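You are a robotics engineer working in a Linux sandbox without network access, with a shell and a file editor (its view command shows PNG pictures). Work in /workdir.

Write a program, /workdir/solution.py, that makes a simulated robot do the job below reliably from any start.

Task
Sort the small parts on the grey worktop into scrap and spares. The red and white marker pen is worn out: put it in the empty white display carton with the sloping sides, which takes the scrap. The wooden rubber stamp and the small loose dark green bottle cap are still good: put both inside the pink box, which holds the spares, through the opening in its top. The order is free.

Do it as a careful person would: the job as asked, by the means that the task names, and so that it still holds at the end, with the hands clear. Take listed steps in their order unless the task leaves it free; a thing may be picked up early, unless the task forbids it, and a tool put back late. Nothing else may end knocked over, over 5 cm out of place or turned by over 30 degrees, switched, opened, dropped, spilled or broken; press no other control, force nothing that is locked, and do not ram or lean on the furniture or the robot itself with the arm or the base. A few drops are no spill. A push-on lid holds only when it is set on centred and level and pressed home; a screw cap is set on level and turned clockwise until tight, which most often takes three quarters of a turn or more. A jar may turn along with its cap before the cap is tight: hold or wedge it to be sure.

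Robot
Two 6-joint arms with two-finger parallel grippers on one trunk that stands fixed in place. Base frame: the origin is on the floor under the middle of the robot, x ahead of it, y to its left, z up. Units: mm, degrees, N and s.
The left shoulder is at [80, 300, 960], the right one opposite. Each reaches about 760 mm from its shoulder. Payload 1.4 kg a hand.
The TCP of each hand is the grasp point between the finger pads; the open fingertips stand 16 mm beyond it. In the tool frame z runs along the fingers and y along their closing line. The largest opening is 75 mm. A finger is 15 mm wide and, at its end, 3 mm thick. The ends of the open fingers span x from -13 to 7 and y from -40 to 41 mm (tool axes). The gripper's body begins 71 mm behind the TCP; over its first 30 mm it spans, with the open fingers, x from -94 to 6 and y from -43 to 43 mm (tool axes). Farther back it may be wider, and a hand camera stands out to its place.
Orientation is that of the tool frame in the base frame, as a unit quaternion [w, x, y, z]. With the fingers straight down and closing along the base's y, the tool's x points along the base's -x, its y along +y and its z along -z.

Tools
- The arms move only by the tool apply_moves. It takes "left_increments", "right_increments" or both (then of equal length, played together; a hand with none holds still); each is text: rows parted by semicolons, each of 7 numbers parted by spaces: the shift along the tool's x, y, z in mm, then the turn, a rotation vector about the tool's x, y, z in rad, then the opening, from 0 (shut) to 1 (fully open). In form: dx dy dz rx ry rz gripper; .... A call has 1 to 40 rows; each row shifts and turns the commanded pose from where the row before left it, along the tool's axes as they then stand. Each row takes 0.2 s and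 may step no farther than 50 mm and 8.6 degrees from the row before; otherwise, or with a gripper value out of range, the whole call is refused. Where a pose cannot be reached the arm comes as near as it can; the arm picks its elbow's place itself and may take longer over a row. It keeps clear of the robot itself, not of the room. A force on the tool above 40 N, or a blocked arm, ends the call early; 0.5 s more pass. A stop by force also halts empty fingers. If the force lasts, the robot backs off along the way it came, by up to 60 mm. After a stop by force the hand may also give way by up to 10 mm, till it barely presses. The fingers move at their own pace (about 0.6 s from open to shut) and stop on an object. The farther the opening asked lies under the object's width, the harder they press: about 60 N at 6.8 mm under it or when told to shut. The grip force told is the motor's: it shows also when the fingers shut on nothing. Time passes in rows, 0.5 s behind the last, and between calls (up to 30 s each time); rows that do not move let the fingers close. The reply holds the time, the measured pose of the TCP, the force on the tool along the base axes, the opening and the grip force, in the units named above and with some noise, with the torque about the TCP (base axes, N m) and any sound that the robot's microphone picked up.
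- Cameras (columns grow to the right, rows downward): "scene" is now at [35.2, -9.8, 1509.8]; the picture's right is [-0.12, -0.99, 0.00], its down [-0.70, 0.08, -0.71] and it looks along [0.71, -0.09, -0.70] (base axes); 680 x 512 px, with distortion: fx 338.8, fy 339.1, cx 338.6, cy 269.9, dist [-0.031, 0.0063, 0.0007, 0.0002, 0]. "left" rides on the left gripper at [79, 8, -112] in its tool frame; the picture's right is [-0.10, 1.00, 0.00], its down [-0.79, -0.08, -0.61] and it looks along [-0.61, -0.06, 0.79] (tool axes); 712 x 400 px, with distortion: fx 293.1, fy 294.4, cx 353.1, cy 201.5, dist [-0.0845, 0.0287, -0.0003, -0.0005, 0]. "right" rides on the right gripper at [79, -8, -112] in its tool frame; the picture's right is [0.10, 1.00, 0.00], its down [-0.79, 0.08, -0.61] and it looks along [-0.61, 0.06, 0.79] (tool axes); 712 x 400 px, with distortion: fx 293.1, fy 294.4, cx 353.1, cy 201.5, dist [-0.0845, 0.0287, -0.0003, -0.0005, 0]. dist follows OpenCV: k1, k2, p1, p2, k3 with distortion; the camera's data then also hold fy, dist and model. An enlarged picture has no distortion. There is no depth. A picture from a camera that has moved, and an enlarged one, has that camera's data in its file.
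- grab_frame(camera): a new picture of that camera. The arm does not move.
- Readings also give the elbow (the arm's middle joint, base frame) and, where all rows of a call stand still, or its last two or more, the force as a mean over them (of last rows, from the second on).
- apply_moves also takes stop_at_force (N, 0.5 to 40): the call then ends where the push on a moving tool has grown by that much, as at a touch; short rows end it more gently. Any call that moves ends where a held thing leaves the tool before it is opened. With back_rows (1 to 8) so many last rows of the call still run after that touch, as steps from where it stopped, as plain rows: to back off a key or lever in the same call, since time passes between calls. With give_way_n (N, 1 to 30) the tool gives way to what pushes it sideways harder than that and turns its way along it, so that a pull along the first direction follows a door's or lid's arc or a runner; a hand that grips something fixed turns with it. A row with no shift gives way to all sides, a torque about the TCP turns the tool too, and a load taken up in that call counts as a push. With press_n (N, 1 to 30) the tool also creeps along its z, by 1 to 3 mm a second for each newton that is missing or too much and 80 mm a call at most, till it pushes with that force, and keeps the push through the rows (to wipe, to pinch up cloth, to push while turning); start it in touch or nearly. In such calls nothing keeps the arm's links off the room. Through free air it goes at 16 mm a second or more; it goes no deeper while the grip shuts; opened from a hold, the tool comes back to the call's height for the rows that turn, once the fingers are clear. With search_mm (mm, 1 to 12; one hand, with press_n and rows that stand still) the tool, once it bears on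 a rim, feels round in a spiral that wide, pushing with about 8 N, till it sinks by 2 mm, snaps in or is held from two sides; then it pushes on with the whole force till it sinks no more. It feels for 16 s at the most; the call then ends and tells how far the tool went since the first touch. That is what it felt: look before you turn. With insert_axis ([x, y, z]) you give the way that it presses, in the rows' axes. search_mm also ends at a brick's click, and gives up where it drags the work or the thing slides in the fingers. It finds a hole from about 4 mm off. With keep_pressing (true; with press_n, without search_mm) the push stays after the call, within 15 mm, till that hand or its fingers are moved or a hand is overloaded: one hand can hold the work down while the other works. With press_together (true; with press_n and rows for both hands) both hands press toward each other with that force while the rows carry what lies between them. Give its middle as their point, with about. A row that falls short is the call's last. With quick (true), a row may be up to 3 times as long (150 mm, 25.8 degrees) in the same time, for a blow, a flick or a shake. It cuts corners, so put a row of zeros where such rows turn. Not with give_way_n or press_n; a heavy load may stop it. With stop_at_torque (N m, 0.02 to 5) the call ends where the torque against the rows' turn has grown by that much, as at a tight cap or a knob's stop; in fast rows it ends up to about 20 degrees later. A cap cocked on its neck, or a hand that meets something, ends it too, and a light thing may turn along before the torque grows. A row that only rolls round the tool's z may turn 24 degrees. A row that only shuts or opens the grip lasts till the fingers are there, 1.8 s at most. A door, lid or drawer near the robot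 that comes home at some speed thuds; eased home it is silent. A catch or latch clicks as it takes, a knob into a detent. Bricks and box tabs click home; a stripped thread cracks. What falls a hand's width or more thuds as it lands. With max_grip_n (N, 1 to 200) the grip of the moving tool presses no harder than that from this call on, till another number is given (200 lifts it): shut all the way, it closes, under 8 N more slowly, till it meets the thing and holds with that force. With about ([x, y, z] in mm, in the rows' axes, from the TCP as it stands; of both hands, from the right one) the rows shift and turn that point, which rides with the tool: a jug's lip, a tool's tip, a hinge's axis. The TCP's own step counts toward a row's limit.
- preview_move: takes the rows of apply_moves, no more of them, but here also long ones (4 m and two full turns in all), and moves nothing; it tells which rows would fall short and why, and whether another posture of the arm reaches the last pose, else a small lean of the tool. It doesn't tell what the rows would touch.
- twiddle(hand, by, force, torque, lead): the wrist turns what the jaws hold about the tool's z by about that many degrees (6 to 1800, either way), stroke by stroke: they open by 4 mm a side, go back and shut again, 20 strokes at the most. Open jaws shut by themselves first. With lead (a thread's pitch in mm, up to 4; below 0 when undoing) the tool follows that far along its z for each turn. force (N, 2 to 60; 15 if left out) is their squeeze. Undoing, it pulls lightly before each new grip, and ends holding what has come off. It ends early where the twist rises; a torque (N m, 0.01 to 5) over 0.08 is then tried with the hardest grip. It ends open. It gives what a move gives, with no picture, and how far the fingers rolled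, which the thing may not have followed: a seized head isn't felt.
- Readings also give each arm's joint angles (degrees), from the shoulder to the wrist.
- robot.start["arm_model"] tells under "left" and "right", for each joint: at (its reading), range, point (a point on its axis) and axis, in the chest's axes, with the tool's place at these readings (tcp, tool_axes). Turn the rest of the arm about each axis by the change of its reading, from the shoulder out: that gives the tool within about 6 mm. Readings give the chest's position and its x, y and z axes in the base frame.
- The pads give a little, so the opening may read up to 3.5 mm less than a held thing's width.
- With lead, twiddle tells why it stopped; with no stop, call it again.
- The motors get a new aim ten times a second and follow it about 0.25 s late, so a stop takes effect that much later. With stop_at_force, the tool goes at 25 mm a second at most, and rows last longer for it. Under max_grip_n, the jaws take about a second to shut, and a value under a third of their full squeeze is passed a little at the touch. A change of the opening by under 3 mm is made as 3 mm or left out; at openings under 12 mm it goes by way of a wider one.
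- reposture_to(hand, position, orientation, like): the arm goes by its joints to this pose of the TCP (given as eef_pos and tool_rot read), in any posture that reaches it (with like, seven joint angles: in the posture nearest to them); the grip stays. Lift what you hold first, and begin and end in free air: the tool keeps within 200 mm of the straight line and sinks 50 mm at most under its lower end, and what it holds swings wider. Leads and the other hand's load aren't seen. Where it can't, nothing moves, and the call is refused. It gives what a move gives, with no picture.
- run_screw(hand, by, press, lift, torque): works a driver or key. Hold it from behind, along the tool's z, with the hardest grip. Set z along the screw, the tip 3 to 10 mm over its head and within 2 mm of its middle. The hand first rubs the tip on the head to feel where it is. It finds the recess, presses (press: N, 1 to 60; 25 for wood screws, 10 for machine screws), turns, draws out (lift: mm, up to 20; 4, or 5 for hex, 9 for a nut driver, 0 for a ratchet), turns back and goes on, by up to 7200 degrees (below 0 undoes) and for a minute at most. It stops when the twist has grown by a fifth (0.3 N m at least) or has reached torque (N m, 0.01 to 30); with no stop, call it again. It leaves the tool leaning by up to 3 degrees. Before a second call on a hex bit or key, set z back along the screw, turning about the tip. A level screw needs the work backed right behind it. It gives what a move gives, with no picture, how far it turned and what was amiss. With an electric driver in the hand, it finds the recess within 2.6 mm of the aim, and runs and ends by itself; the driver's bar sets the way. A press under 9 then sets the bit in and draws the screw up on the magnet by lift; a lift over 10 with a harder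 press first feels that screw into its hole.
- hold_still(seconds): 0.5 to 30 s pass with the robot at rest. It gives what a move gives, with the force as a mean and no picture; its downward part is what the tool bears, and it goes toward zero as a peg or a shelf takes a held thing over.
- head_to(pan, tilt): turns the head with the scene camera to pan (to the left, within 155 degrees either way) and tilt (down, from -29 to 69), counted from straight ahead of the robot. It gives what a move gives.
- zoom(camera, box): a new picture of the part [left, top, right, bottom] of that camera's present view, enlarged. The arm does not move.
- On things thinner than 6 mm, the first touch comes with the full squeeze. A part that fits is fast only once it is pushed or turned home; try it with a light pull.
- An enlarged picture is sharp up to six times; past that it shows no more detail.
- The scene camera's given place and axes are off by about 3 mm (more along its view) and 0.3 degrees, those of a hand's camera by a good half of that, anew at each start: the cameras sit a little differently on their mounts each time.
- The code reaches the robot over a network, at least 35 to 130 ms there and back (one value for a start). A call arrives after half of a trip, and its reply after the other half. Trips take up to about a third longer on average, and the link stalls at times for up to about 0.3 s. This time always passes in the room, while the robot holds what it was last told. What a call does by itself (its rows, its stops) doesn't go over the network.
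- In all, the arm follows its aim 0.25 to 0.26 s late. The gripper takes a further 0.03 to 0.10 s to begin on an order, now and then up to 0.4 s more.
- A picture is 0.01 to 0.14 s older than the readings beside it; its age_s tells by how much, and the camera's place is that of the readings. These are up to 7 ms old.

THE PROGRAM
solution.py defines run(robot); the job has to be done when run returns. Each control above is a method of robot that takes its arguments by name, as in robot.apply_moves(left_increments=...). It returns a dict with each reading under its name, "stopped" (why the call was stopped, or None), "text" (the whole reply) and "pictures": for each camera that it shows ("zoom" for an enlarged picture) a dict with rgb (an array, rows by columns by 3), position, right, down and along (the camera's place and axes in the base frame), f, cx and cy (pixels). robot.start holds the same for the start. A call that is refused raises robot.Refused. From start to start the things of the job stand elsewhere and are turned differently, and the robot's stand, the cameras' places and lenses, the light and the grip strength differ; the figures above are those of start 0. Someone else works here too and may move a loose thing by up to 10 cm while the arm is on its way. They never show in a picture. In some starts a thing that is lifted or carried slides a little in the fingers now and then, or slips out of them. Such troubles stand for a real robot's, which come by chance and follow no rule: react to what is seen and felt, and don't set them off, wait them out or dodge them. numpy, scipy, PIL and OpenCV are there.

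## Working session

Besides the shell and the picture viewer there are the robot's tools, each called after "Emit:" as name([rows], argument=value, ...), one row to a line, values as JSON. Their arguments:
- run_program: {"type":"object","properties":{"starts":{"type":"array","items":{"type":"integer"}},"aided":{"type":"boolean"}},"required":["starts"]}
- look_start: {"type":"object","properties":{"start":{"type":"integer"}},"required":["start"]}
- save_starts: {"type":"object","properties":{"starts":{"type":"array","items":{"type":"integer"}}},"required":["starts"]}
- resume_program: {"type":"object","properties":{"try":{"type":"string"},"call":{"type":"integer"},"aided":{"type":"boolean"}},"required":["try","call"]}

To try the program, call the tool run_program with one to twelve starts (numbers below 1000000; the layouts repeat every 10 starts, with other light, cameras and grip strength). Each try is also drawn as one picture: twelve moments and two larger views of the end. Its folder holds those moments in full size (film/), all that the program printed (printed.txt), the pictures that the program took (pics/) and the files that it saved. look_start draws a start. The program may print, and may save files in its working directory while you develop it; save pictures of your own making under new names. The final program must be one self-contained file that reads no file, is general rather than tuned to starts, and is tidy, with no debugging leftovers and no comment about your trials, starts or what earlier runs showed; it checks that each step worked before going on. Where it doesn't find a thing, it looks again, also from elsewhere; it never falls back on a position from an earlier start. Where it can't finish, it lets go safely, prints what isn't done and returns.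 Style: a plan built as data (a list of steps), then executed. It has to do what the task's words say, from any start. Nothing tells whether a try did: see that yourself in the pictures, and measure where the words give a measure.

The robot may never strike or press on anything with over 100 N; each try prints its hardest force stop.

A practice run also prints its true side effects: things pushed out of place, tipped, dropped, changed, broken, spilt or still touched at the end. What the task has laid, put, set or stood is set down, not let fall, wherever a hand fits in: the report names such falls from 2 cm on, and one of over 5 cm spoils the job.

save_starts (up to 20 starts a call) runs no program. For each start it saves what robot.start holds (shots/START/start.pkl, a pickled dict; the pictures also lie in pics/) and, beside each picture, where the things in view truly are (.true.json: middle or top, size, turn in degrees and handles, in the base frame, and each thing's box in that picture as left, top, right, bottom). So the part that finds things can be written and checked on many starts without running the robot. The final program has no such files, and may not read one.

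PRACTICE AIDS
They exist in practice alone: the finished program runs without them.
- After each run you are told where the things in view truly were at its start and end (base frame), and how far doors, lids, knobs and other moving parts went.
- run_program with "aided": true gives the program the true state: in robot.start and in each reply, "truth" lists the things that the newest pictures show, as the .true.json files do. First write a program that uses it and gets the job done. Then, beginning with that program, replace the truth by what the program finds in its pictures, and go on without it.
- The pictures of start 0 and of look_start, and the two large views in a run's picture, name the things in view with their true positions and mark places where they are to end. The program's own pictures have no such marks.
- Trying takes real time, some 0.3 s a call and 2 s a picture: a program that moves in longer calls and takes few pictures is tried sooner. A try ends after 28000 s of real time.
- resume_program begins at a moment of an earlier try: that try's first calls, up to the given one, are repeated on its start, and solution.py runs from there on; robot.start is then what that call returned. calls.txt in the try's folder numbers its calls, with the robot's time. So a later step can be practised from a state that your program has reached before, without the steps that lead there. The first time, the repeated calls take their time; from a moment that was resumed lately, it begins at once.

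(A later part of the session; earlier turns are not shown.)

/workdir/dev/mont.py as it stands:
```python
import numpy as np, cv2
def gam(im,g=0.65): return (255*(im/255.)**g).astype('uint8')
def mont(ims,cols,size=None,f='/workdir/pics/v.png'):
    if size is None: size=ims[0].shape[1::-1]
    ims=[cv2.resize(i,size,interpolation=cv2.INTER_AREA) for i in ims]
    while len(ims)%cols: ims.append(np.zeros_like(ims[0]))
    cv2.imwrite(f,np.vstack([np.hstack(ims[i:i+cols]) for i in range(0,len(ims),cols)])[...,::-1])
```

```bash
cd /workdir; cat dev/p5_plan.py
```

```text
# ---------------------------------------------------------------- room for the hand

def hand_points(opening):
    """Points on the hand: those of the fingers' ends, and those of all the rest."""
    ends, rest = [], []
    heights, backs, thicknesses = np.array(FINGER, float)[::-1].T
    for z in (16, 12, 8, 4, 0, -5, -10, -15, -20, -25, -30, -40, -50, -60, -75):
        back, thick = np.interp(z, heights, backs), np.interp(z, heights, thicknesses)
        (ends if z >= -30 else rest).extend(
            (x, side * (opening / 2 + y), z) for x in (7, back) for y in (0, thick) for side in (-1, 1))
    rest += itertools.product((6,), np.linspace(-43, 43, 7), (-60, -80, -101))
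    rest += itertools.product((-25, -60, -94), (-43, 0, 43), (-60, -101))
    rest += itertools.product(np.arange(-10, 75, 10), (-12, 12), (-116,))
    rest += [(x, y, z) for x, z in ((69, -122), (78, -113), (88, -104), (95, -111), (102, -119), (84, -138))
             for y in (-20, 0, 20)]
    rest += [(55 * np.cos(a) - 44, 55 * np.sin(a), z) for a in np.arange(10) * np.pi / 5 for z in (-150, -210)]
    return np.array(ends, float), np.array(rest, float)


# Grades of clearance, from tight to ample: sideways and upward room in mm for the fingers'
# ends and a held thing, the same for the rest of the hand, and what making do with it costs.
GRADES = [((2, 0.5), (6, 4), 14.0), ((4, 1), (10, 7), 5.0), ((6, 1), (14, 11), 2.0), ((10, 1), (22, 16), 0.0)]
CELL, CORNER, CELLS = 2.0, np.array([100.0, -700.0]), (450, 700)


class Terrain:
    """The heights of the things on the worktop. What clears them can also leave straight upward."""

    def __init__(self, things, known_area):
        self.heights = np.full(CELLS, TOP, np.float32)
        for shape, pose in things.items():
            points = carry(pose, shape.skin)
            np.maximum.at(self.heights.reshape(-1), self.cells(points[:, 0], points[:, 1]), points[:, 2])
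        x, y = (CORNER[i] + CELL * index for i, index in enumerate(np.indices(CELLS)))
        (near, far), (right, left) = known_area
        self.unknown = (x > far) | ((x > near) & ((y < right) | (y > left)))
        self.widenings = {}

    @staticmethod
    def cells(x, y):
        i, j = (np.clip(((v - CORNER[k]) / CELL + 0.5).astype(np.int32), 0, CELLS[k] - 1) for k, v in enumerate((x, y)))
        return i * CELLS[1] + j

    def widened(self, margin):
        if margin not in self.widenings:
            reach = np.arange(-(margin // CELL), margin // CELL + 1) * CELL
            disc = (np.hypot(*np.meshgrid(reach, reach)) <= margin + 0.9).astype(np.uint8)
            self.widenings[margin] = np.where(self.unknown, TOP + 200, cv2.dilate(self.heights, disc)).reshape(-1)
        return self.widenings[margin]

    def lifts(self, poses, points, margins):
        """For each (sideways, upward) margin: how far each pose must rise for the points to keep it."""
        points = np.c_[points, np.ones(len(points))].T.astype(np.float32)
        poses = np.reshape(poses, (-1, 4, 4)).astype(np.float32)
        lifts = np.zeros((len(margins), len(poses)))
        for first in range(0, len(poses), 1000):
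            x, y, z = (poses[first:first + 1000, k] @ points for k in range(3))
            cells = self.cells(x, y)
            for k, (sideways, upward) in enumerate(margins):
                lifts[k, first:first + 1000] = (self.widened(sideways)[cells] - z).max(1) + upward
        return lifts

    def hand_lifts(self, tools, opening):
        """For each grade of clearance: how far each pose of the hand must rise."""
        return np.maximum(*(self.lifts(tools, points, [grade[k] for grade in GRADES])
                            for k, points in enumerate(hand_points(opening))))


# ---------------------------------------------------------------- ways to hold and to set down

@dataclass(eq=False)
class Part:
    """A thing to be put away, and the ways to hold it."""
    shape: Shape
    home: Shape
    width: float        # between the pads when it is held
    squeeze: float      # N
    open_to_take: float
    open_to_leave: float
    grips: np.ndarray   # poses of the tool in the thing's frame
    costs: np.ndarray   # of each grip
    twins: np.ndarray   # the motions that leave the thing as it is


def pen_part():
    place, tilt, flip, depth = grid([-40, -20, 0, 14, 36], np.arange(-30, 56, 5.0), [0, 180], [7.0, 5.0])
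    grips = shift(place) @ pointing(flip, tilt)
    tips = carry(grips, np.array([(7.0, 0, 16), (-8.0, 0, 16)]))[..., 2].min(1)
    grips = shift(z=-tips - depth) @ grips @ shift(2)
    costs = (place / 22.0) ** 2 + 1.5 * (place > 20) + 1.5 * (7 - depth) + (tilt / 35) ** 2
    return Part(PEN, CARTON, 17, 30, 44, 31, grips, costs, turn("x", np.arange(-15, 16, 7.5)))


def cap_part():
    height, tilt, depth = grid([14.0, 19.0, 22.0], np.arange(-60, 151, 5.0), [5.0, 8.0])
    grips = shift(z=height) @ pointing(0, tilt) @ shift(1, 0, -depth)
    costs = ((height - 17) / 4) ** 2 + (depth - 5) / 2
    spins = turn("z", np.arange(0, 360, 7.5))
    return Part(CAP, BOX, 24, 15, 50, 30, grips, costs, np.concatenate([spins, shift(z=28) @ turn("x", 180) @ spins]))


def stamp_part():
    heading, tilt, roll, depth = grid(np.arange(0, 360, 10.0), np.r_[-30:40:10, 40:70:5, 70:130:10], [-15, 0, 15], [3, 7])
    grips = shift(z=61) @ pointing(heading, tilt) @ turn("z", roll) @ shift((9 - depth) / 2, 0, -depth)
    return Part(STAMP, BOX, 32, 30, 62, 45, grips, np.abs(roll) / 6 + (depth - 3) / 3, np.eye(4)[None])


PARTS = {part.shape: part for part in (pen_part(), cap_part(), stamp_part())}
SLOT_MIDDLE = sum(SLOT) / 2
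FLOORS = {BOX: 4.0, CARTON: 3.0}


def laid(shape, frames, attitudes, level):
    """The thing in each attitude, with its middle over its frame's origin and its lowest point at that level."""
    settled = np.array([shape.settled(attitude) for attitude in attitudes])
    return (shift(z=level) @ frames[:, None] @ settled).reshape(-1, 4, 4)


def berths(shape, end):
    """Poses in which to let a thing go, in its container's frame, and their costs.

    The cap and the stamp share the opening of the box: end tells which end of it is meant."""
    if shape is PEN:
        x, y, yaw = grid([-24, -12, 0, 12, 24], [-20, -10, 0, 10], np.r_[54:127:6, 234:307:6])
        pitch, roll = grid([-16, -8, 0, 8, 16], [-30, -15, 0, 15, 30])
        attitudes, costs = turn("y", pitch) @ turn("x", roll), np.abs(pitch) / 2.5 + np.abs(roll) / 20
    elif shape is CAP:
        x, y, yaw = grid(SLOT_MIDDLE + np.arange(-10, 11, 2), end * np.array([24, 31, 38]), np.arange(0, 360, 7.5))
        pitch, roll = grid([-8, 0, 8, 16], [-12, 0, 12])
        attitudes, costs = turn("y", -pitch) @ turn("x", roll), (pitch ** 2 + roll ** 2) / 50
    else:
        x, y, yaw = grid([SLOT_MIDDLE], end * np.array([17, 20, 23]), [80, 90, 100, 260, 270, 280])
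        pitch, roll = grid([-10, 0, 10], [-10, 0, 10])
        attitudes, costs = turn("y", pitch) @ turn("x", roll), np.hypot(pitch, roll) / 2.5
    return laid(shape, shift(x, y) @ turn("z", yaw), attitudes, FLOORS[PARTS[shape].home]), np.tile(costs, len(x))


def stopovers(shape, spots, lying):
    """Poses in which to let a thing go on the worktop, their costs, and the poses it then settles in."""
    step = {PEN: 20, CAP: 10, STAMP: 30}[shape]
    spot, yaw = grid(np.arange(len(spots)), np.arange(0, 180 if shape is STAMP and not lying else 360, step))
    frames = shift(*spots[spot].T) @ turn("z", yaw)
    upright = shape.rests[0][0]
    ways = [(upright, upright, 0.0)]
    if lying and shape is STAMP:
        ways += [(turn("x", tilt), upright, 4.0) for tilt in (-18, 18)] + [(shape.rests[1][0],) * 2 + (0.0,)]
    released, settled, costs = zip(*ways)
    return laid(shape, frames, released, TOP), np.tile(costs, len(frames)), laid(shape, frames, settled, TOP)


def combined(poses, grips):
    """Every pose with every grip: (poses, grips, 4, 4)."""
    product = poses.reshape(-1, 4).astype(np.float32) @ np.hstack(grips).astype(np.float32)
    return product.reshape(len(poses), 4, len(grips), 4).swapaxes(1, 2)


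def posture_costs(arm, tools, rise):
    """The cost of the arm's postures at the poses and that far above them; infinite where out of reach."""
    joints, room = arm.inverse(tools)
    above = tools.copy()
    above[..., 2, 3] += rise
    room = np.minimum(room, arm.inverse(above)[1] + 3)
    costs = 12 * ramp(room, 14, 0) ** 2 + (joints[..., 4] / 50) ** 2 + (joints[..., 5] / 90) ** 2
    return np.where(room > 3, costs, np.inf)


def in_reach(arm, tools):
    near = (tools[..., 2, 2] < -0.2) & (np.abs(tools[..., 2, 1]) < 0.55)
    near[near] = arm.inverse(tools[near])[1] > 3
    return near


def taking_costs(arm, part, terrain, poses, grips):
    """The cost of taking the thing at each pose with each grip."""
    tools = combined(poses, grips)
    costs = np.full(tools.shape[:2], np.inf)
    able = in_reach(arm, tools)
    fits = terrain.hand_lifts(tools[able], part.open_to_take) <= 0.1
    clearance = np.where(fits, np.array([[grade[2]] for grade in GRADES]), np.inf).min(0)
    costs[able] = clearance + posture_costs(arm, tools[able], 45)
    return costs


def leaving_costs(arm, part, terrain, poses, grips, rise):
    """The cost of letting the thing go at each pose with each grip, and how far above the pose that must be."""
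    own = terrain.lifts(poses, part.shape.hull, [(grade[0][0], -2.0) for grade in GRADES])
    usable = own[0] < 40
    costs, drops = np.full((2, len(poses), len(grips)), np.inf)
    if usable.any():
        tools = combined(poses[usable], grips)
        able = in_reach(arm, tools)
        where = np.flatnonzero(usable)[np.nonzero(able)[0]], np.nonzero(able)[1]
        tools = tools[able]
        lifts = np.maximum(terrain.hand_lifts(tools, part.open_to_leave - 6), 0)
        each = 0.35 * lifts + 2.5 * np.maximum(lifts - 14, 0) + np.array([[grade[2]] for grade in GRADES])
        each[(lifts > 40) | (own[:, where[0]] > lifts)] = np.inf
        drops[where] = lifts[each.argmin(0), np.arange(len(tools))]
        tools[:, 2, 3] += drops[where]
        costs[where] = each.min(0) + posture_costs(arm, tools, np.maximum(rise - drops[where], 20))
    return costs, drops


# ---------------------------------------------------------------- the plan

STOPOVER_COST = 16.0
CAP_FIRST_COST = 12.0   # the cap may roll to where the stamp is to stand


@dataclass
class Step:
    """Take a thing with one hand and set it down: in its container, or on the worktop on its way there."""
    shape: Shape
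    side: str
    container: Shape     # None for the worktop
    end: int
    grasp: np.ndarray    # pose of the tool, in the frame of the thing as it lies
    goal: np.ndarray     # pose in which the thing is let go
    cost: float


class Planner:
    def __init__(self, arms, things, known_area, spots):
        self.arms, self.things, self.known_area, self.spots = arms, things, known_area, spots
        self.terrains = {}

    def moved(self, shape, pose):
        return Planner(self.arms, {**self.things, shape: pose}, self.known_area, self.spots)

    def terrain(self, without=None):
        if without not in self.terrains:
            things = {shape: pose for shape, pose in self.things.items() if shape is not without}
            self.terrains[without] = Terrain(things, self.known_area)
        return self.terrains[without]

    def taking(self, arm, part):
        """For each grip: the least cost of taking the thing where it lies, and the grasp that has it."""
        costs = taking_costs(arm, part, self.terrain(), self.things[part.shape] @ part.twins, part.grips)
        return costs.min(0) + part.costs, part.twins[costs.argmin(0)] @ part.grips

    def leaving(self, arm, part, grips, goals, goal_costs, rise):
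        """For each grip: the least cost of setting the thing down, the goal that has it, and the drop there."""
        best = []
        for some in np.array_split(grips, len(grips) * len(goals) // 300000 + 1):
            costs, drops = leaving_costs(arm, part, self.terrain(part.shape), goals, some, rise)
            costs += goal_costs[:, None]
            choice = costs.argmin(0), np.arange(len(some))
            best.append((costs[choice], goals[choice[0]], drops[choice]))
        return map(np.concatenate, zip(*best))

    def berths(self, part, end):
        poses, costs = berths(part.shape, end)
        return self.things[part.home] @ poses, costs, 65 if part.home is BOX else 45

    def transfer(self, arm, part, container, end, goals):
        """The best step from where the thing lies to one of the goals; None if there is none."""
        costs, grasps = self.taking(arm, part)
        able = np.flatnonzero(costs < min(costs.min() + 14, 1e9))
        if not len(able):
            return None
        more, poses, _ = self.leaving(arm, part, part.grips[able], *goals)
        k = (costs[able] + more).argmin()
        step = Step(part.shape, arm.side, container, end, grasps[able[k]], poses[k], costs[able[k]] + more[k])
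        return step if np.isfinite(step.cost) else None

    def goals(self, step):
        """The poses that would do for a step's goal, their costs, and the room needed above them."""
        if step.container:
            return self.berths(PARTS[step.shape], step.end)
        changes = np.column_stack(grid([0], [0], [0], [-4, 0, 4], [-4, 0, 4], [-10, 0, 10]))
        poses = nudge(carry(step.goal, step.shape.middle[None])[0], changes) @ step.goal
        poses[:, 2, 3] += TOP - carry(poses, step.shape.corners)[..., 2].min(1)
        return poses, np.abs(changes) @ [0, 0, 0, 1, 1, 0.3], 45

    def renew(self, arm, step):
        """The step with the grasp that is best now."""
        return self.transfer(arm, PARTS[step.shape], step.container, step.end, self.goals(step))

    def release(self, arm, goals, steady):
        """The best pose in which to let go of the held thing; None if there is none.

        steady is the cost of each mm and each degree by which the hand would have to change its place."""
        poses, costs, rise = goals
        more, drops = leaving_costs(arm, PARTS[arm.holding], self.terrain(), poses, arm.grip[None], rise)
        changes = poses @ arm.grip - arm.pose
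        costs = costs + more[:, 0] + steady * (np.linalg.norm(changes[:, :2, 3], axis=1)
                                               + 40 * np.linalg.norm(changes[:, :3, :3], axis=(1, 2)))
        k = costs.argmin()
        return shift(z=drops[k, 0]) @ poses[k] if np.isfinite(costs[k]) else None

    def free_spots(self, shape):
        """A few places on the worktop where the thing has room to stand for a while."""
        room = shape.radius + 18
        ring = np.array([(r * np.cos(a), r * np.sin(a), TOP) for a in np.arange(16) * np.pi / 8 for r in (room, room / 2)])
        free = self.spots[self.terrain(shape).lifts(shift(*self.spots.T), ring, [(10, 0)])[0] < 0.5]
        spots = []
        for spot in sorted(free, key=lambda p: max(np.linalg.norm(p - arm.base[:2]) for arm in self.arms)):
            if len(spots) < (14 if shape is CAP else 6) and all(np.linalg.norm(spot - p) > 45 for p in spots):
                spots.append(spot)
        return np.array(spots).reshape(-1, 2)

    def detour(self, part, end):
        """The best first step of a way that leads over one or two stops on the worktop."""
        spots = self.free_spots(part.shape)
        if not len(spots):
            return None
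        goals, goal_costs, settled = stopovers(part.shape, spots, self.things[part.shape][2, 2] < 0.9)
        terrain, tables = self.terrain(part.shape), []
        for arm in self.arms:
            take = taking_costs(arm, part, terrain, settled, part.grips) + part.costs
            useful = np.flatnonzero(take.min(0) < 14)
            if len(useful):
                leave = leaving_costs(arm, part, terrain, goals, part.grips[useful], 45)[0] + goal_costs[:, None]
                finish = next(self.leaving(arm, part, part.grips[useful], *self.berths(part, end)))
                tables.append((take[:, useful], leave, finish))
        onward = np.full(len(goals), np.inf)
        for _ in range(2):
            for take, leave, finish in tables:
                further = (leave + onward[:, None]).min(0) + STOPOVER_COST
                onward = np.minimum(onward, (take + np.minimum(finish, further)).min(1))
        goals = goals, goal_costs + onward + STOPOVER_COST, 45
        return cheapest(self.transfer(arm, part, None, end, goals) for arm in self.arms)

    def way(self, shape, end, stops=2):
        """The steps that take one thing to its container; None if there are none."""
        part = PARTS[shape]
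        step = cheapest(self.transfer(arm, part, part.home, end, self.berths(part, end)) for arm in self.arms)
        if stops and (step is None or step.cost > STOPOVER_COST + 10):
            step = cheapest([step, self.detour(part, end)])
        if step is None or step.container:
            return step and [step]
        onward = self.moved(shape, come_to_rest(shape, step.goal)).way(shape, end, stops - 1)
        return onward and [step] + onward

    def ends(self, shape):
        """The ends of the box's opening that a thing may take."""
        if shape is PEN:
            return [0]
        other = STAMP if shape is CAP else CAP
        if is_home(other, self.things):
            return [-1 if middle_in(other, BOX, self.things)[1] > 0 else 1]
        return [-1, 1]

    def plan(self, shapes):
        """The steps that put away as many of these things as can be, in the easiest order."""
        queue, least = [(0.0, [], self, tuple(shapes))], {}
        while True:
            queue.sort(key=lambda entry: entry[0] + sum(least.get(shape, 0) for shape in entry[3]))
            cost, steps, planner, left = queue.pop(0)
            if not left:
                return steps
            queue.append((cost + 1000 * len(left), steps, planner, ()))
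            for shape in left:
                for end in planner.ends(shape):
                    way = planner.way(shape, end)
                    if way:
                        least[shape] = min(least.get(shape, np.inf), way[0].cost + 2)
                        after = planner.moved(shape, come_to_rest(shape, way[-1].goal, PARTS[shape].home))
                        more = way[0].cost + CAP_FIRST_COST * (shape is CAP and STAMP in left)
                        queue.append((cost + more, steps + way, after, tuple(s for s in left if s is not shape)))


def cheapest(steps):
    return min((step for step in steps if step), key=lambda step: step.cost, default=None)


def heading(pose):
    return np.degrees(np.arctan2(pose[1, 0] - pose[0, 1], pose[0, 0] + pose[1, 1]))


def come_to_rest(shape, pose, container=None):
    """Where a thing will lie that is let go in that pose, over the worktop or in a container."""
    upright = shape.rests[0][0]
    frame = pose @ invert(upright)
    if frame[2, 2] > 0.8:
        pose = shift(*frame[:3, 3]) @ turn("z", heading(frame)) @ upright
    return shift(z=TOP + FLOORS.get(container, 0) - carry(pose, shape.corners)[:, 2].min()) @ pose


def middle_in(shape, container, things):
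    return carry(invert(things[container]) @ things[shape], shape.middle[None])[0]


def is_home(shape, things):
    """Whether the thing rests on the floor of its container."""
    if shape not in PARTS or shape not in things or PARTS[shape].home not in things:
        return False
    home = PARTS[shape].home
    corners = carry(invert(things[home]) @ things[shape], shape.corners)
    within = (np.abs(corners[:, :2]) < home.corners[:, :2].max(0) + 4).all()
    return within and corners[:, 2].min() < 15
```

```bash
cd /workdir; cat dev/p6_scene.py dev/p7_job.py dev/dbg.py
```

```text
# ---------------------------------------------------------------- where the things are

WIDE, NEAR, CLOSE = ((mm,) * 3 + (degrees,) * 3 for mm, degrees in ((9, 3), (4, 1.2), (2, 0.6)))
HEAD_POSES = [(0, 48), (-25, 50), (25, 50)]
LIKELY = 1.25   # how well a thing has to fit a picture to count as found, and to end the search
SURE = {BOX: 1.55, CARTON: 1.4, STAMP: 1.6, CAP: 1.6, PEN: 1.6}


class Scene:
    """Where the things are, kept up to date from the pictures. A held thing is not among them."""

    def __init__(self, robot):
        self.robot, self.things, self.rng = robot, {}, np.random.default_rng(0)
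        self.head = self.whole = self.wide = None

    def turn_head(self, head):
        if head != self.head:
            self.robot.head_to(pan=head[0], tilt=head[1])
            self.whole, self.head = View(self.robot.grab_frame(camera="scene")["pictures"]["scene"]), head
        self.wide = self.zoom(np.array([590.0, head[0] * 9.0, TOP]), 0.58, self.wide and self.wide.grey)

    def zoom(self, point, half_width, grey):
        """An enlarged picture round a point; its half width is given as a tangent."""
        half = self.whole.focal[0] * half_width * np.array([1, 0.753])
        centre = np.clip(self.whole.project(point[None])[0], half, self.whole.rgb.shape[1::-1] - half)
        box = [int(v) for v in (*(centre - half), *(centre + half))]
        return View(self.robot.zoom(camera="scene", box=box)["pictures"]["zoom"], grey)

    def move(self, shape, pose):
        """Notes a thing's new pose; what is in a container goes along with it."""
        for part in PARTS:
            if PARTS[part].home is shape and is_home(part, self.things):
                self.things[part] = pose @ invert(self.things[shape]) @ self.things[part]
        self.things[shape] = pose

    def spot(self, view, shape, known):
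        """Looks for a thing in a picture, first where it was. Gives how well it fits, and its pose."""
        screens = screens_of(known, shape)
        places = [(shape.rests[:1], WORK_AREA, TOP), (shape.rests[1:], WORK_AREA, TOP)]
        if shape in PARTS and BOX in known:
            on_top = [(middle - 80, middle + 80) for middle in known[BOX][:2, 3]]
            places.append((shape.rests, on_top, TOP + BOX.corners[:, 2].max()))
        found = [(0.0, None)]
        if shape in self.things:
            found.append(settle(view, shape, self.things[shape], screens, (4, 2, 2)))
        for rests, area, level in places:
            if max(quality for quality, _ in found) < SURE[shape]:
                found += [settle(view, shape, pose, screens, (4, 2, 2))
                          for _, pose in search(view, shape, rests, area, level, screens)]
        return max(found, key=lambda entry: entry[0])

    def find(self, shape, known):
        quality, pose = self.spot(self.wide, shape, known)
        if quality > LIKELY - 0.3:
            close = self.zoom(carry(pose, shape.middle[None])[0], max(0.17, shape.radius / 400), self.wide.grey)
            closer, pose = settle(close, shape, pose, screens_of(known, shape))
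            quality = max(quality, closer)
        return quality, pose

    def survey(self, shapes):
        """Finds the things anew, from other head poses too if need be. Gives those that are missing.

        What was put into a container may be hidden there, and stays there unless it clearly shows elsewhere."""
        seen = {}
        for head in HEAD_POSES:
            self.turn_head(head)
            for shape in [shape for shape in shapes if shape not in seen]:
                put_away = is_home(shape, self.things)
                quality, pose = self.find(shape, seen)
                if quality > (SURE[shape] if put_away else LIKELY):
                    self.move(shape, pose)
                if quality > LIKELY or put_away:
                    seen[shape] = self.things[shape]
            if len(seen) == len(shapes):
                break
        self.things.clear()
        self.things.update(seen)
        return [shape for shape in shapes if shape not in seen]

    def look(self, arm, target, spread):
        """Finds from the hand's picture where the hand and its load truly are. Tells if the target is in its place."""
        view = View(self.robot.grab_frame(camera=arm.side)["pictures"][arm.side], arm.grey)
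        arm.grey, arm.read, view.pose = view.grey, view.pose @ invert(arm.mount), arm.mount
        view.cover(fingers(arm.width) + PALM, np.eye(4))
        if arm.holding:
            if spread is not CLOSE:
                self.look_at_load(arm, view)
            view.cover(arm.holding.solids, invert(arm.grip))
        camera = Freedom(arm.pose @ arm.mount, spread, arm.pose[:3, 3])
        align(view, camera, self.things, self.rng)
        freedoms = {shape: Freedom(pose, on_level(2.0, 1.0)) for shape, pose in self.things.items()}
        support = fit_edges(view, camera, freedoms)
        self.last = view, camera, freedoms, support
        met = [shape for shape, (share, count) in support.items() if share >= 0.45 and count >= 12]
        if not met or (target and target not in met):
            return False
        arm.correct(arm.read, camera.fitted() @ invert(arm.mount))
        for shape in met:
            self.move(shape, freedoms[shape].fitted())
        return True

    def look_at_load(self, arm, view):
        """Finds how the held thing sits in the fingers: it may have slid or turned."""
        load = invert(arm.grip)
        for spread in ((2.5, 1.0, 2.5, 1.5, 5.0, 1.5), (7.0, 1.5, 7.0, 4.0, 15.0, 4.0)):
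            camera = Freedom(arm.mount, spread, np.zeros(3))
            align(view, camera, {arm.holding: load}, self.rng)
            share, count = fit_edges(view, camera, {arm.holding: Freedom(load, FIXED)})[arm.holding]
            self.last_load = share, count, camera.step
            if share >= 0.6 and count >= 12:
                arm.grip = arm.grip @ camera.fitted() @ invert(arm.mount)
                break


# ---------------------------------------------------------------- doing it

TALLEST = CARTON.corners[:, 2].max()


class Job:
    def __init__(self, robot):
        self.arms = {side: Arm(robot, side) for side in ("left", "right")}
        self.scene = Scene(robot)
        self.known_area = self.spots = None

    def planner(self):
        things = self.scene.things
        if self.known_area is None:
            corners = np.vstack([carry(pose, shape.corners) for shape, pose in things.items()])
            low, high = corners.min(0), corners.max(0)
            self.known_area = (low[0] - 20, high[0] + 20), (low[1] - 200, high[1] + 120)
            hull = ConvexHull([pose[:2, 3] for pose in things.values()], qhull_options="QJ").equations
            spots = np.column_stack(grid(*(np.arange(*span, 10.0) for span in WORK_AREA)))
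            self.spots = spots[(spots @ hull[:, :2].T + hull[:, 2]).max(1) < 15]
        return Planner(list(self.arms.values()), dict(things), self.known_area, self.spots)

    @staticmethod
    def body(arm):
        """Points on the hand and its load, in the tool frame."""
        load = [carry(invert(arm.grip), arm.holding.hull)] if arm.holding else []
        return np.vstack([*hand_points(arm.opening), *load])

    def need(self, arm, terrain, poses, margin):
        """How far each pose must rise for the hand and its load to keep the margin."""
        return terrain.lifts(poses, self.body(arm), [(margin, margin)])[0]

    def travel(self, arm, goal, above=TALLEST):
        """Rises, crosses over the things and at least that high over the worktop, and comes down to the goal."""
        terrain = self.planner().terrain() if self.scene.things else None
        start = arm.pose
        for height in np.arange(max(start[2, 3], goal[2, 3]), TOP + 250, 10.0).tolist() or [start[2, 3]]:
            up, down = (arm.climb(pose, height - pose[2, 3]) for pose in (start, goal))
            across = np.array(arm.swing(up[-1], down[-1]))
            if terrain is None or (carry(across, self.body(arm))[..., 2].min() > TOP + above + arm.doubt * (above > 0)
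                                   and self.need(arm, terrain, across, arm.doubt + 4).max() < 4):
                break
        self.go(arm, up[1:] + list(across) + down[::-1])

    @staticmethod
    def go(arm, path, **options):
        stopped = arm.follow(path, **options)
        if stopped:
            raise Trouble(f"the {arm.side} arm was stopped: {stopped}")

    def park(self, arm):
        if np.abs(difference(arm.pose, arm.parked)).max() > 25:
            self.travel(arm, arm.parked, 0 if arm.holding else TALLEST)

    def hover(self, arm, goal, terrain, margin):
        return arm.within_reach(shift(z=max(self.need(arm, terrain, goal, margin)[0], 25)) @ goal)

    def viewpoint(self, arm, goal, middle):
        """A pose above and behind the goal from which the hand's camera sees that point well."""
        terrain = self.planner().terrain()
        back = -unit((goal @ arm.mount)[:3, 2] * (1, 1, 0))
        options = []
        for distance in np.arange(20, 181, 20):
            pose = self.hover(arm, shift(*back * distance) @ goal, terrain, arm.doubt)
            _, down, ahead = carry(invert(pose @ arm.mount), middle[None])[0]
            options.append((max(abs(down) / ahead, 0.38) + distance / 5000, pose))
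        return min(options, key=lambda option: option[0])[1]

    def check(self, arm, target, spread):
        if not self.scene.look(arm, target, spread) and target:
            raise Trouble(f"the {target.name} is not where it was")

    def sight(self, arm, goal, target, above):
        """Goes to where the hand's camera has the goal before it, and finds where the hand truly is."""
        middle = self.scene.things[target][:3, 3] if target else goal[:3, 3]
        self.travel(arm, self.viewpoint(arm, goal, middle), above)
        self.check(arm, target, WIDE if arm.doubt > 20 else NEAR)
        arm.doubt = 20

    def creep(self, arm, goal):
        """Goes over the goal and straight down to it, in short moves that each make up for the last one's miss."""
        height = arm.pose[2, 3] - goal[2, 3]
        for rise in [*np.linspace(height, 0, int(abs(height) / 14) + 2), 0, 0, 0]:
            pose = shift(z=rise) @ goal
            if np.abs(difference(arm.pose, pose)).max() > 1.2 and arm.inch(pose, stop_at_force=22):
                break
        miss = difference(arm.pose, goal)
        if np.hypot(*miss[:2]) > 5 or abs(miss[2]) > 9:
            raise Trouble(f"the {arm.side} hand does not get to its goal")

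    def hover_over(self, arm, goal, target):
        self.travel(arm, self.hover(arm, goal, self.planner().terrain(), 14), 0)
        self.check(arm, target, NEAR)

    def lower(self, arm, goal, target):
        """Brings the hand down to goal(), which follows the target as the hand's camera sees it."""
        if arm.pose[2, 3] - goal()[2, 3] > 18:
            self.creep(arm, shift(z=14) @ goal())
            self.scene.look(arm, target, CLOSE)
        self.creep(arm, goal())

    def take(self, arm, step):
        part, things = PARTS[step.shape], self.scene.things
        arm.set_jaws(part.open_to_take)
        for approach in (lambda goal: self.sight(arm, goal, part.shape, TALLEST),
                         lambda goal: self.hover_over(arm, goal, part.shape)):
            step = self.planner().renew(arm, step)
            if step is None:
                raise Trouble(f"the {arm.side} hand cannot take the {part.shape.name}")
            approach(things[part.shape] @ step.grasp)
        self.lower(arm, lambda: things[part.shape] @ step.grasp, part.shape)
        self.scene.look(arm, part.shape, CLOSE)
        arm.set_jaws(0, max_grip_n=part.squeeze)
        if not part.width - 7 < arm.width < part.width + 4:
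            arm.set_jaws(part.open_to_take)
            raise Trouble(f"the {part.shape.name} was not caught")
        arm.holding, arm.grip = part.shape, invert(things.pop(part.shape)) @ arm.pose
        arm.grip = arm.grip @ shift(y=(invert(arm.grip) @ step.grasp)[1, 3])

    def put(self, arm, goals, container):
        part, things = PARTS[arm.holding], self.scene.things
        above = container.corners[:, 2].max() if container else 0

        def choose(steady):
            planner = self.planner()
            pose = planner.release(arm, goals(planner), steady)
            if pose is None:
                raise Trouble(f"the {arm.side} hand cannot set the {part.shape.name} down there")
            own = invert(things[container]) @ pose if container else pose
            return lambda: (things[container] @ own if container else own) @ arm.grip

        self.sight(arm, choose(0)(), container, above)
        self.hover_over(arm, choose(0.03)(), container)
        goal = choose(0.3)
        self.lower(arm, goal, container)
        self.let_go(arm, container)

    def let_go(self, arm, container):
        shape, arm.holding = arm.holding, None
        self.scene.things[shape] = come_to_rest(shape, arm.pose @ invert(arm.grip), container)
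        arm.set_jaws(PARTS[shape].open_to_leave)
        self.go(arm, arm.climb(arm.pose, 45), pace=12, keep_lag=True)

    def take_stock(self):
        """Clears the view and finds all things that are not in a hand."""
        for arm in self.arms.values():
            self.park(arm)
        held = [arm.holding for arm in self.arms.values()]
        return self.scene.survey([shape for shape in SHAPES if shape not in held])

    def carry_out(self, step):
        arm = self.arms[step.side]
        self.take(arm, step)
        for _ in range(3):
            try:
                self.put(arm, lambda planner: planner.goals(step), step.container)
                break
            except Trouble as trouble:
                print(trouble)
                arm.set_jaws(0)
                if arm.width < PARTS[step.shape].width - 10:
                    self.let_go(arm, None)
                    raise Trouble(f"the {step.shape.name} has slipped out")
                self.take_stock()
        self.take_stock()
        if step.shape not in self.scene.things or (step.container and not is_home(step.shape, self.scene.things)):
            raise Trouble(f"the {step.shape.name} is not where it was put")


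def run(robot):
    job = Job(robot)
    for _ in range(8):
        try:
            job.take_stock()
            things = job.scene.things
            plan = job.planner().plan([shape for shape in PARTS if shape in things and PARTS[shape].home in things
                                       and not is_home(shape, things)])
            for step in plan:
                job.carry_out(step)
            break
        except Trouble as trouble:
            print(trouble)


import pickle, time, builtins
def print(*a):
    with open('log.txt', 'a') as f: builtins.print(*a, file=f)
def gam(im, g=0.65): return (255 * (np.clip(im, 0, 255) / 255.) ** g).astype('uint8')
def draw(view, things, cam):
    im = gam(view.rgb)
    im[(view.margin > 0) & (view.margin < 1.5)] = (255, 255, 0)
    for sh, T in things.items():
        m = Marks(sh, T, cam[:3, 3], screens_of(things, sh), sh.grain / 3)
        for u in view.project(m.edges, cam):
            if abs(u).max() < 5000: cv2.circle(im, tuple(int(v) for v in np.round(u)), 1, (0, 255, 0), -1)
    return im
np.set_printoptions(suppress=True, precision=1, linewidth=200)
def desc(T):
    z = T[:3, 2]; return '%s tilt %d az %d yz %d' % (T[:3, 3].round(1), np.degrees(np.arccos(-z[2])), np.degrees(np.arctan2(z[1], z[0])), np.degrees(np.arcsin(T[2, 1])))
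COUNT = [0]; LOOKS = []
_look = Scene.look
def look(self, arm, target, spread):
    before = dict(things=dict((k.name, v) for k, v in self.things.items()), offset=arm.offset, twist=arm.twist, grip=arm.grip, holding=arm.holding and arm.holding.name, side=arm.side, target=target and target.name, spread=spread, mount=arm.mount, grey=arm.grey)
    ok = _look(self, arm, target, spread); view, cam, fr, sup = self.last; COUNT[0] += 1
    before['reply'] = self.robot.last_frame; LOOKS.append(before)
    print('  look', COUNT[0], arm.side, target and target.name, ok, desc(arm.pose), 'step', cam.step.round(1), ' '.join('%s %.2f/%d c%.2f' % (sh.name.split()[1][:3], *x, Marks(sh, fr[sh].fitted(), cam.fitted()[:3, 3], screens_of(self.things, sh)).colour_match(view, cam.fitted()[None], 1)[0]) for sh, x in sup.items() if x[1] > 5),
          ('load %.2f/%d %s' % (*self.last_load[:2], self.last_load[2].round(1))) if arm.holding else '')
    things = {sh: f.fitted() for sh, f in fr.items()}
    if arm.holding: things[arm.holding] = cam.fitted() @ invert(arm.mount) @ invert(arm.grip)
    cv2.imwrite('look%02d.jpg' % COUNT[0], draw(view, things, cam.fitted())[..., ::-1])
    return ok
Scene.look = look
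class Spy:
    def __init__(self, robot): self._r = robot; self.start = robot.start; self.Refused = robot.Refused; self.n = 0; self.verbose = False
    def __getattr__(self, name):
        f = getattr(self._r, name)
        def call(**kw):
            r = f(**kw); self.n += 1; self.last = r
            if name == 'grab_frame': self.last_frame = r
            if r.get('stopped'): print('  STOP call', self.n, r['stopped'])
            if name == 'apply_moves' and self.verbose:
                h = 'left' if 'left_increments' in kw else 'right'
                print('    call', self.n, 'rows', kw[h + '_increments'].count(';') + 1, r[h + '_eef_pos'], 'F', r[h + '_contact_force'], 'w', r[h + '_width'], r[h + '_grasp_force'])
            return r
        return call

def wrap(cls, name, before=None, after=None):
    f = getattr(cls, name)
    def g(self, *a, **k):
        if before: before(self, *a, **k)
        r = f(self, *a, **k)
        if after: after(self, r, *a, **k)
        return r
    setattr(cls, name, g)
wrap(Job, 'carry_out', lambda j, st: print('STEP call', j.scene.robot.n, st.shape.name, st.side, st.container and st.container.name, 'cost %.1f' % st.cost))
wrap(Job, 'take', None, lambda j, r, arm, st: print('  took call', j.scene.robot.n, 'width', arm.width, 'grip', desc(arm.grip)))
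wrap(Job, 'creep', None, lambda j, r, arm, goal: print('  creep miss', difference(arm.pose, goal).round(1), 'lag', difference(arm.read, arm.aim).round(1), 'F', j.scene.robot.last.get(arm.side + '_contact_force')))
wrap(Job, 'lower', None, lambda j, r, arm, goal, t: arm.holding and print('  release: lowest %.1f' % (carry(arm.pose @ invert(arm.grip), arm.holding.corners)[:, 2].min() - TOP), desc(arm.pose)))
wrap(Scene, 'survey', None, lambda s, r, shapes: print('  survey', ' | '.join('%s %s %.0f %.2f' % (sh.name.split()[1], T[:2, 3].round(), heading(T), QUAL.get(sh, 0)) for sh, T in s.things.items()), 'missing', [x.name for x in r]))
QUAL = {}
wrap(Scene, 'find', None, lambda s, r, shape, *a, **k: QUAL.__setitem__(shape, r[0]))
_run = run
def run(robot):
    try: _run(Spy(robot))
    finally: pickle.dump(LOOKS, open('looks.pkl', 'wb'))
SENT = []
wrap(Arm, 'send', None, lambda a, r, aims, **k: SENT.append((a.side, len(aims), a.inverse(a.seen(aims[-1]))[0], a.inverse(a.pose)[0], a.robot.last[a.side + '_joint angles'], a.robot.last['time_s'], k)))
_run2 = run
def run(robot):
    try: _run2(robot)
    finally: pickle.dump(SENT, open('sent.pkl', 'wb'))
```

```bash
cd /workdir; cat mk.sh; ls runs; cat dev/s.py dev/m.py dev/tp.py; nproc; free -g
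```

```text
#!/bin/sh
cd /workdir/dev; cat p1_geom.py p2_shapes.py p3_see.py p4_arm.py p5_plan.py p6_scene.py p7_job.py "$@" > ../solution.py; cd ..; python3 -c "import solution" && rm -rf __pycache__
002_start0
003_start0
004_start0
005_start20
005_start21
005_start22
005_start23
005_start24
005_start25
005_start26
005_start27
005_start28
005_start29
006_start0
007_start0
008_start0
009_start1
009_start3
010_start30
010_start32
010_start34
010_start35
010_start36
010_start37
010_start38
010_start39
import sys,re,glob
for d in sorted(sum((glob.glob(f'/workdir/runs/{a}*') for a in sys.argv[1:]),[])):
    out=[]
    for l in open(d+'/log.txt'):
        l=l.rstrip()
        if l.startswith('STEP'): p=l.split(); out.append('\n   %s %s%s c%s:'%(p[4],p[5][0],'>None' if 'None' in l else '',p[-1]))
        elif l.startswith('  look'):
            m=re.match(r'  look (\d+) \w+ (None|\w+ \w+) (\w+)',l); t=m[2].split()[-1][:3]
            s=re.search(t+r' ([\d.]+)/(\d+) c(\S+)',l); ld=re.search(r'load ([\d.]+)/(\d+) \[(.*)\]',l)
            if m[3]=='False' or (s and float(s[1])<0.6): out.append('L%s%s(%s)'%(m[1],'FAIL' if m[3]=='False' else '',s[0] if s else ''))
            if ld and (float(ld[1])<0.7 or max(abs(float(v)) for v in ld[3].split())>4): out.append('L%s[%s]'%(m[1],re.sub(' +',' ',ld[0])))
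        elif l.startswith('  creep'):
            v=[float(x) for x in re.search(r'miss \[(.*?)\]',l)[1].split()]
            if max(map(abs,v))>2: out.append('miss%s'%v[:3])
        elif l.startswith('  took'): out.append('w'+l.split()[4])
        elif l.startswith('  release'): out.append('low'+l.split()[2])
        elif l.startswith('  survey'):
            q=[(x.split()[0],x.split()[-1]) for x in l[9:l.index('missing')].split('|') if x.strip()]
            out+=['%s=%s'%e for e in q if 0.9<float(e[1])<(1.4 if e[0]=='carton' else 1.62)]
            if '[]' not in l: out.append(l[l.index('missing'):])
        else: out.append('<<'+l.strip()[:150]+'>>')
    print(d.split('/')[-1],' '.join(out))
import sys,glob,cv2; sys.path.insert(0,'/workdir/dev')
from mont import *
d=sys.argv[1]; ims=[cv2.imread(f'{d}/look{int(k):02d}.jpg')[...,::-1] for k in sys.argv[2:]]
mont(ims,2 if len(ims)>1 else 1)
import sys,pickle,time,json,types
exec(''.join(open(f'dev/{f}.py').read() for f in ['p1_geom','p2_shapes','p3_see','p4_arm','p5_plan']))
NAMES={BOX:'pink sweets box',CARTON:'display carton',STAMP:'rubber stamp',CAP:'lid',PEN:'marker pen'}
def layout(s):
    tr={t['name']:t for t in json.load(open(f'shots/{s}/pics/000_scene.true.json'))['things']}
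    return {sh:shift(*tr[NAMES[sh]]['centre'][:2],TOP)@turn('z',tr[NAMES[sh]]['yaw'])@sh.rests[0][0] for sh in SHAPES}
def planner(things,s=0):
    robot=types.SimpleNamespace(start=pickle.load(open(f'shots/{s}/start.pkl','rb'))); arms=[Arm(robot,h) for h in ('left','right')]
    P=np.vstack([carry(T,sh.corners) for sh,T in things.items()]); area=((P[:,0].min()-20,P[:,0].max()+20),(P[:,1].min()-200,P[:,1].max()+120))
    hull=ConvexHull(np.array([T[:2,3] for T in things.values()])); g=np.c_[tuple(grid(np.arange(380,800,10.),np.arange(-400,400,10.)))]
    g=g[(g@hull.equations[:,:2].T+hull.equations[:,2]).max(1)<15]
    return Planner(arms,things,area,g)
def desc(T): 
    z=T[:3,2]; return 'tilt %d az %d yz %d'%(np.degrees(np.arccos(-z[2])),np.degrees(np.arctan2(z[1],z[0])),np.degrees(np.arcsin(T[2,1])))
def report(pl,steps):
    for st in steps:
        arm=[a for a in pl.arms if a.side==st.side][0]; part=PARTS[st.shape]; tool=pl.things[st.shape]@st.grasp
        costs,grasps=pl.taking(arm,part); k=np.abs(grasps-st.grasp).reshape(-1,16).max(1).argmin()
        c,d=leaving_costs(arm,part,pl.terrain(st.shape),st.goal[None],part.grips[k:k+1],45); t2=st.goal@part.grips[k]
        print('   ',st.shape.name,st.side,st.container and st.container.name,st.end,'cost %.1f take %.1f'%(st.cost,costs[k]),desc(tool),'room %d'%arm.inverse(tool)[1],'->',st.goal[:2,3].round(),desc(t2),'room %d'%arm.inverse(t2)[1],'leave %.1f drop %.0f tip %.0f'%(c[0,0],d[0,0],np.degrees(np.arccos(min(1,st.goal[2,2])))))
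        pl=pl.moved(st.shape,st.goal)
if __name__=='__main__':
    for s in map(int,sys.argv[1:]):
        pl=planner(layout(s),s); t0=time.time()
        if s==0:
            for a in pl.arms: q,room=a.inverse(a.parked); print(q.round(),room, np.abs(a.forward(q)-a.parked).max())
        steps=pl.plan([PEN,CAP,STAMP]); print(s,'%.0fs'%(time.time()-t0)); report(pl,steps); sys.stdout.flush()
2
               total        used        free      shared  buff/cache   available
Mem:               3           0           3           0           0           3
Swap:              0           0           0
```

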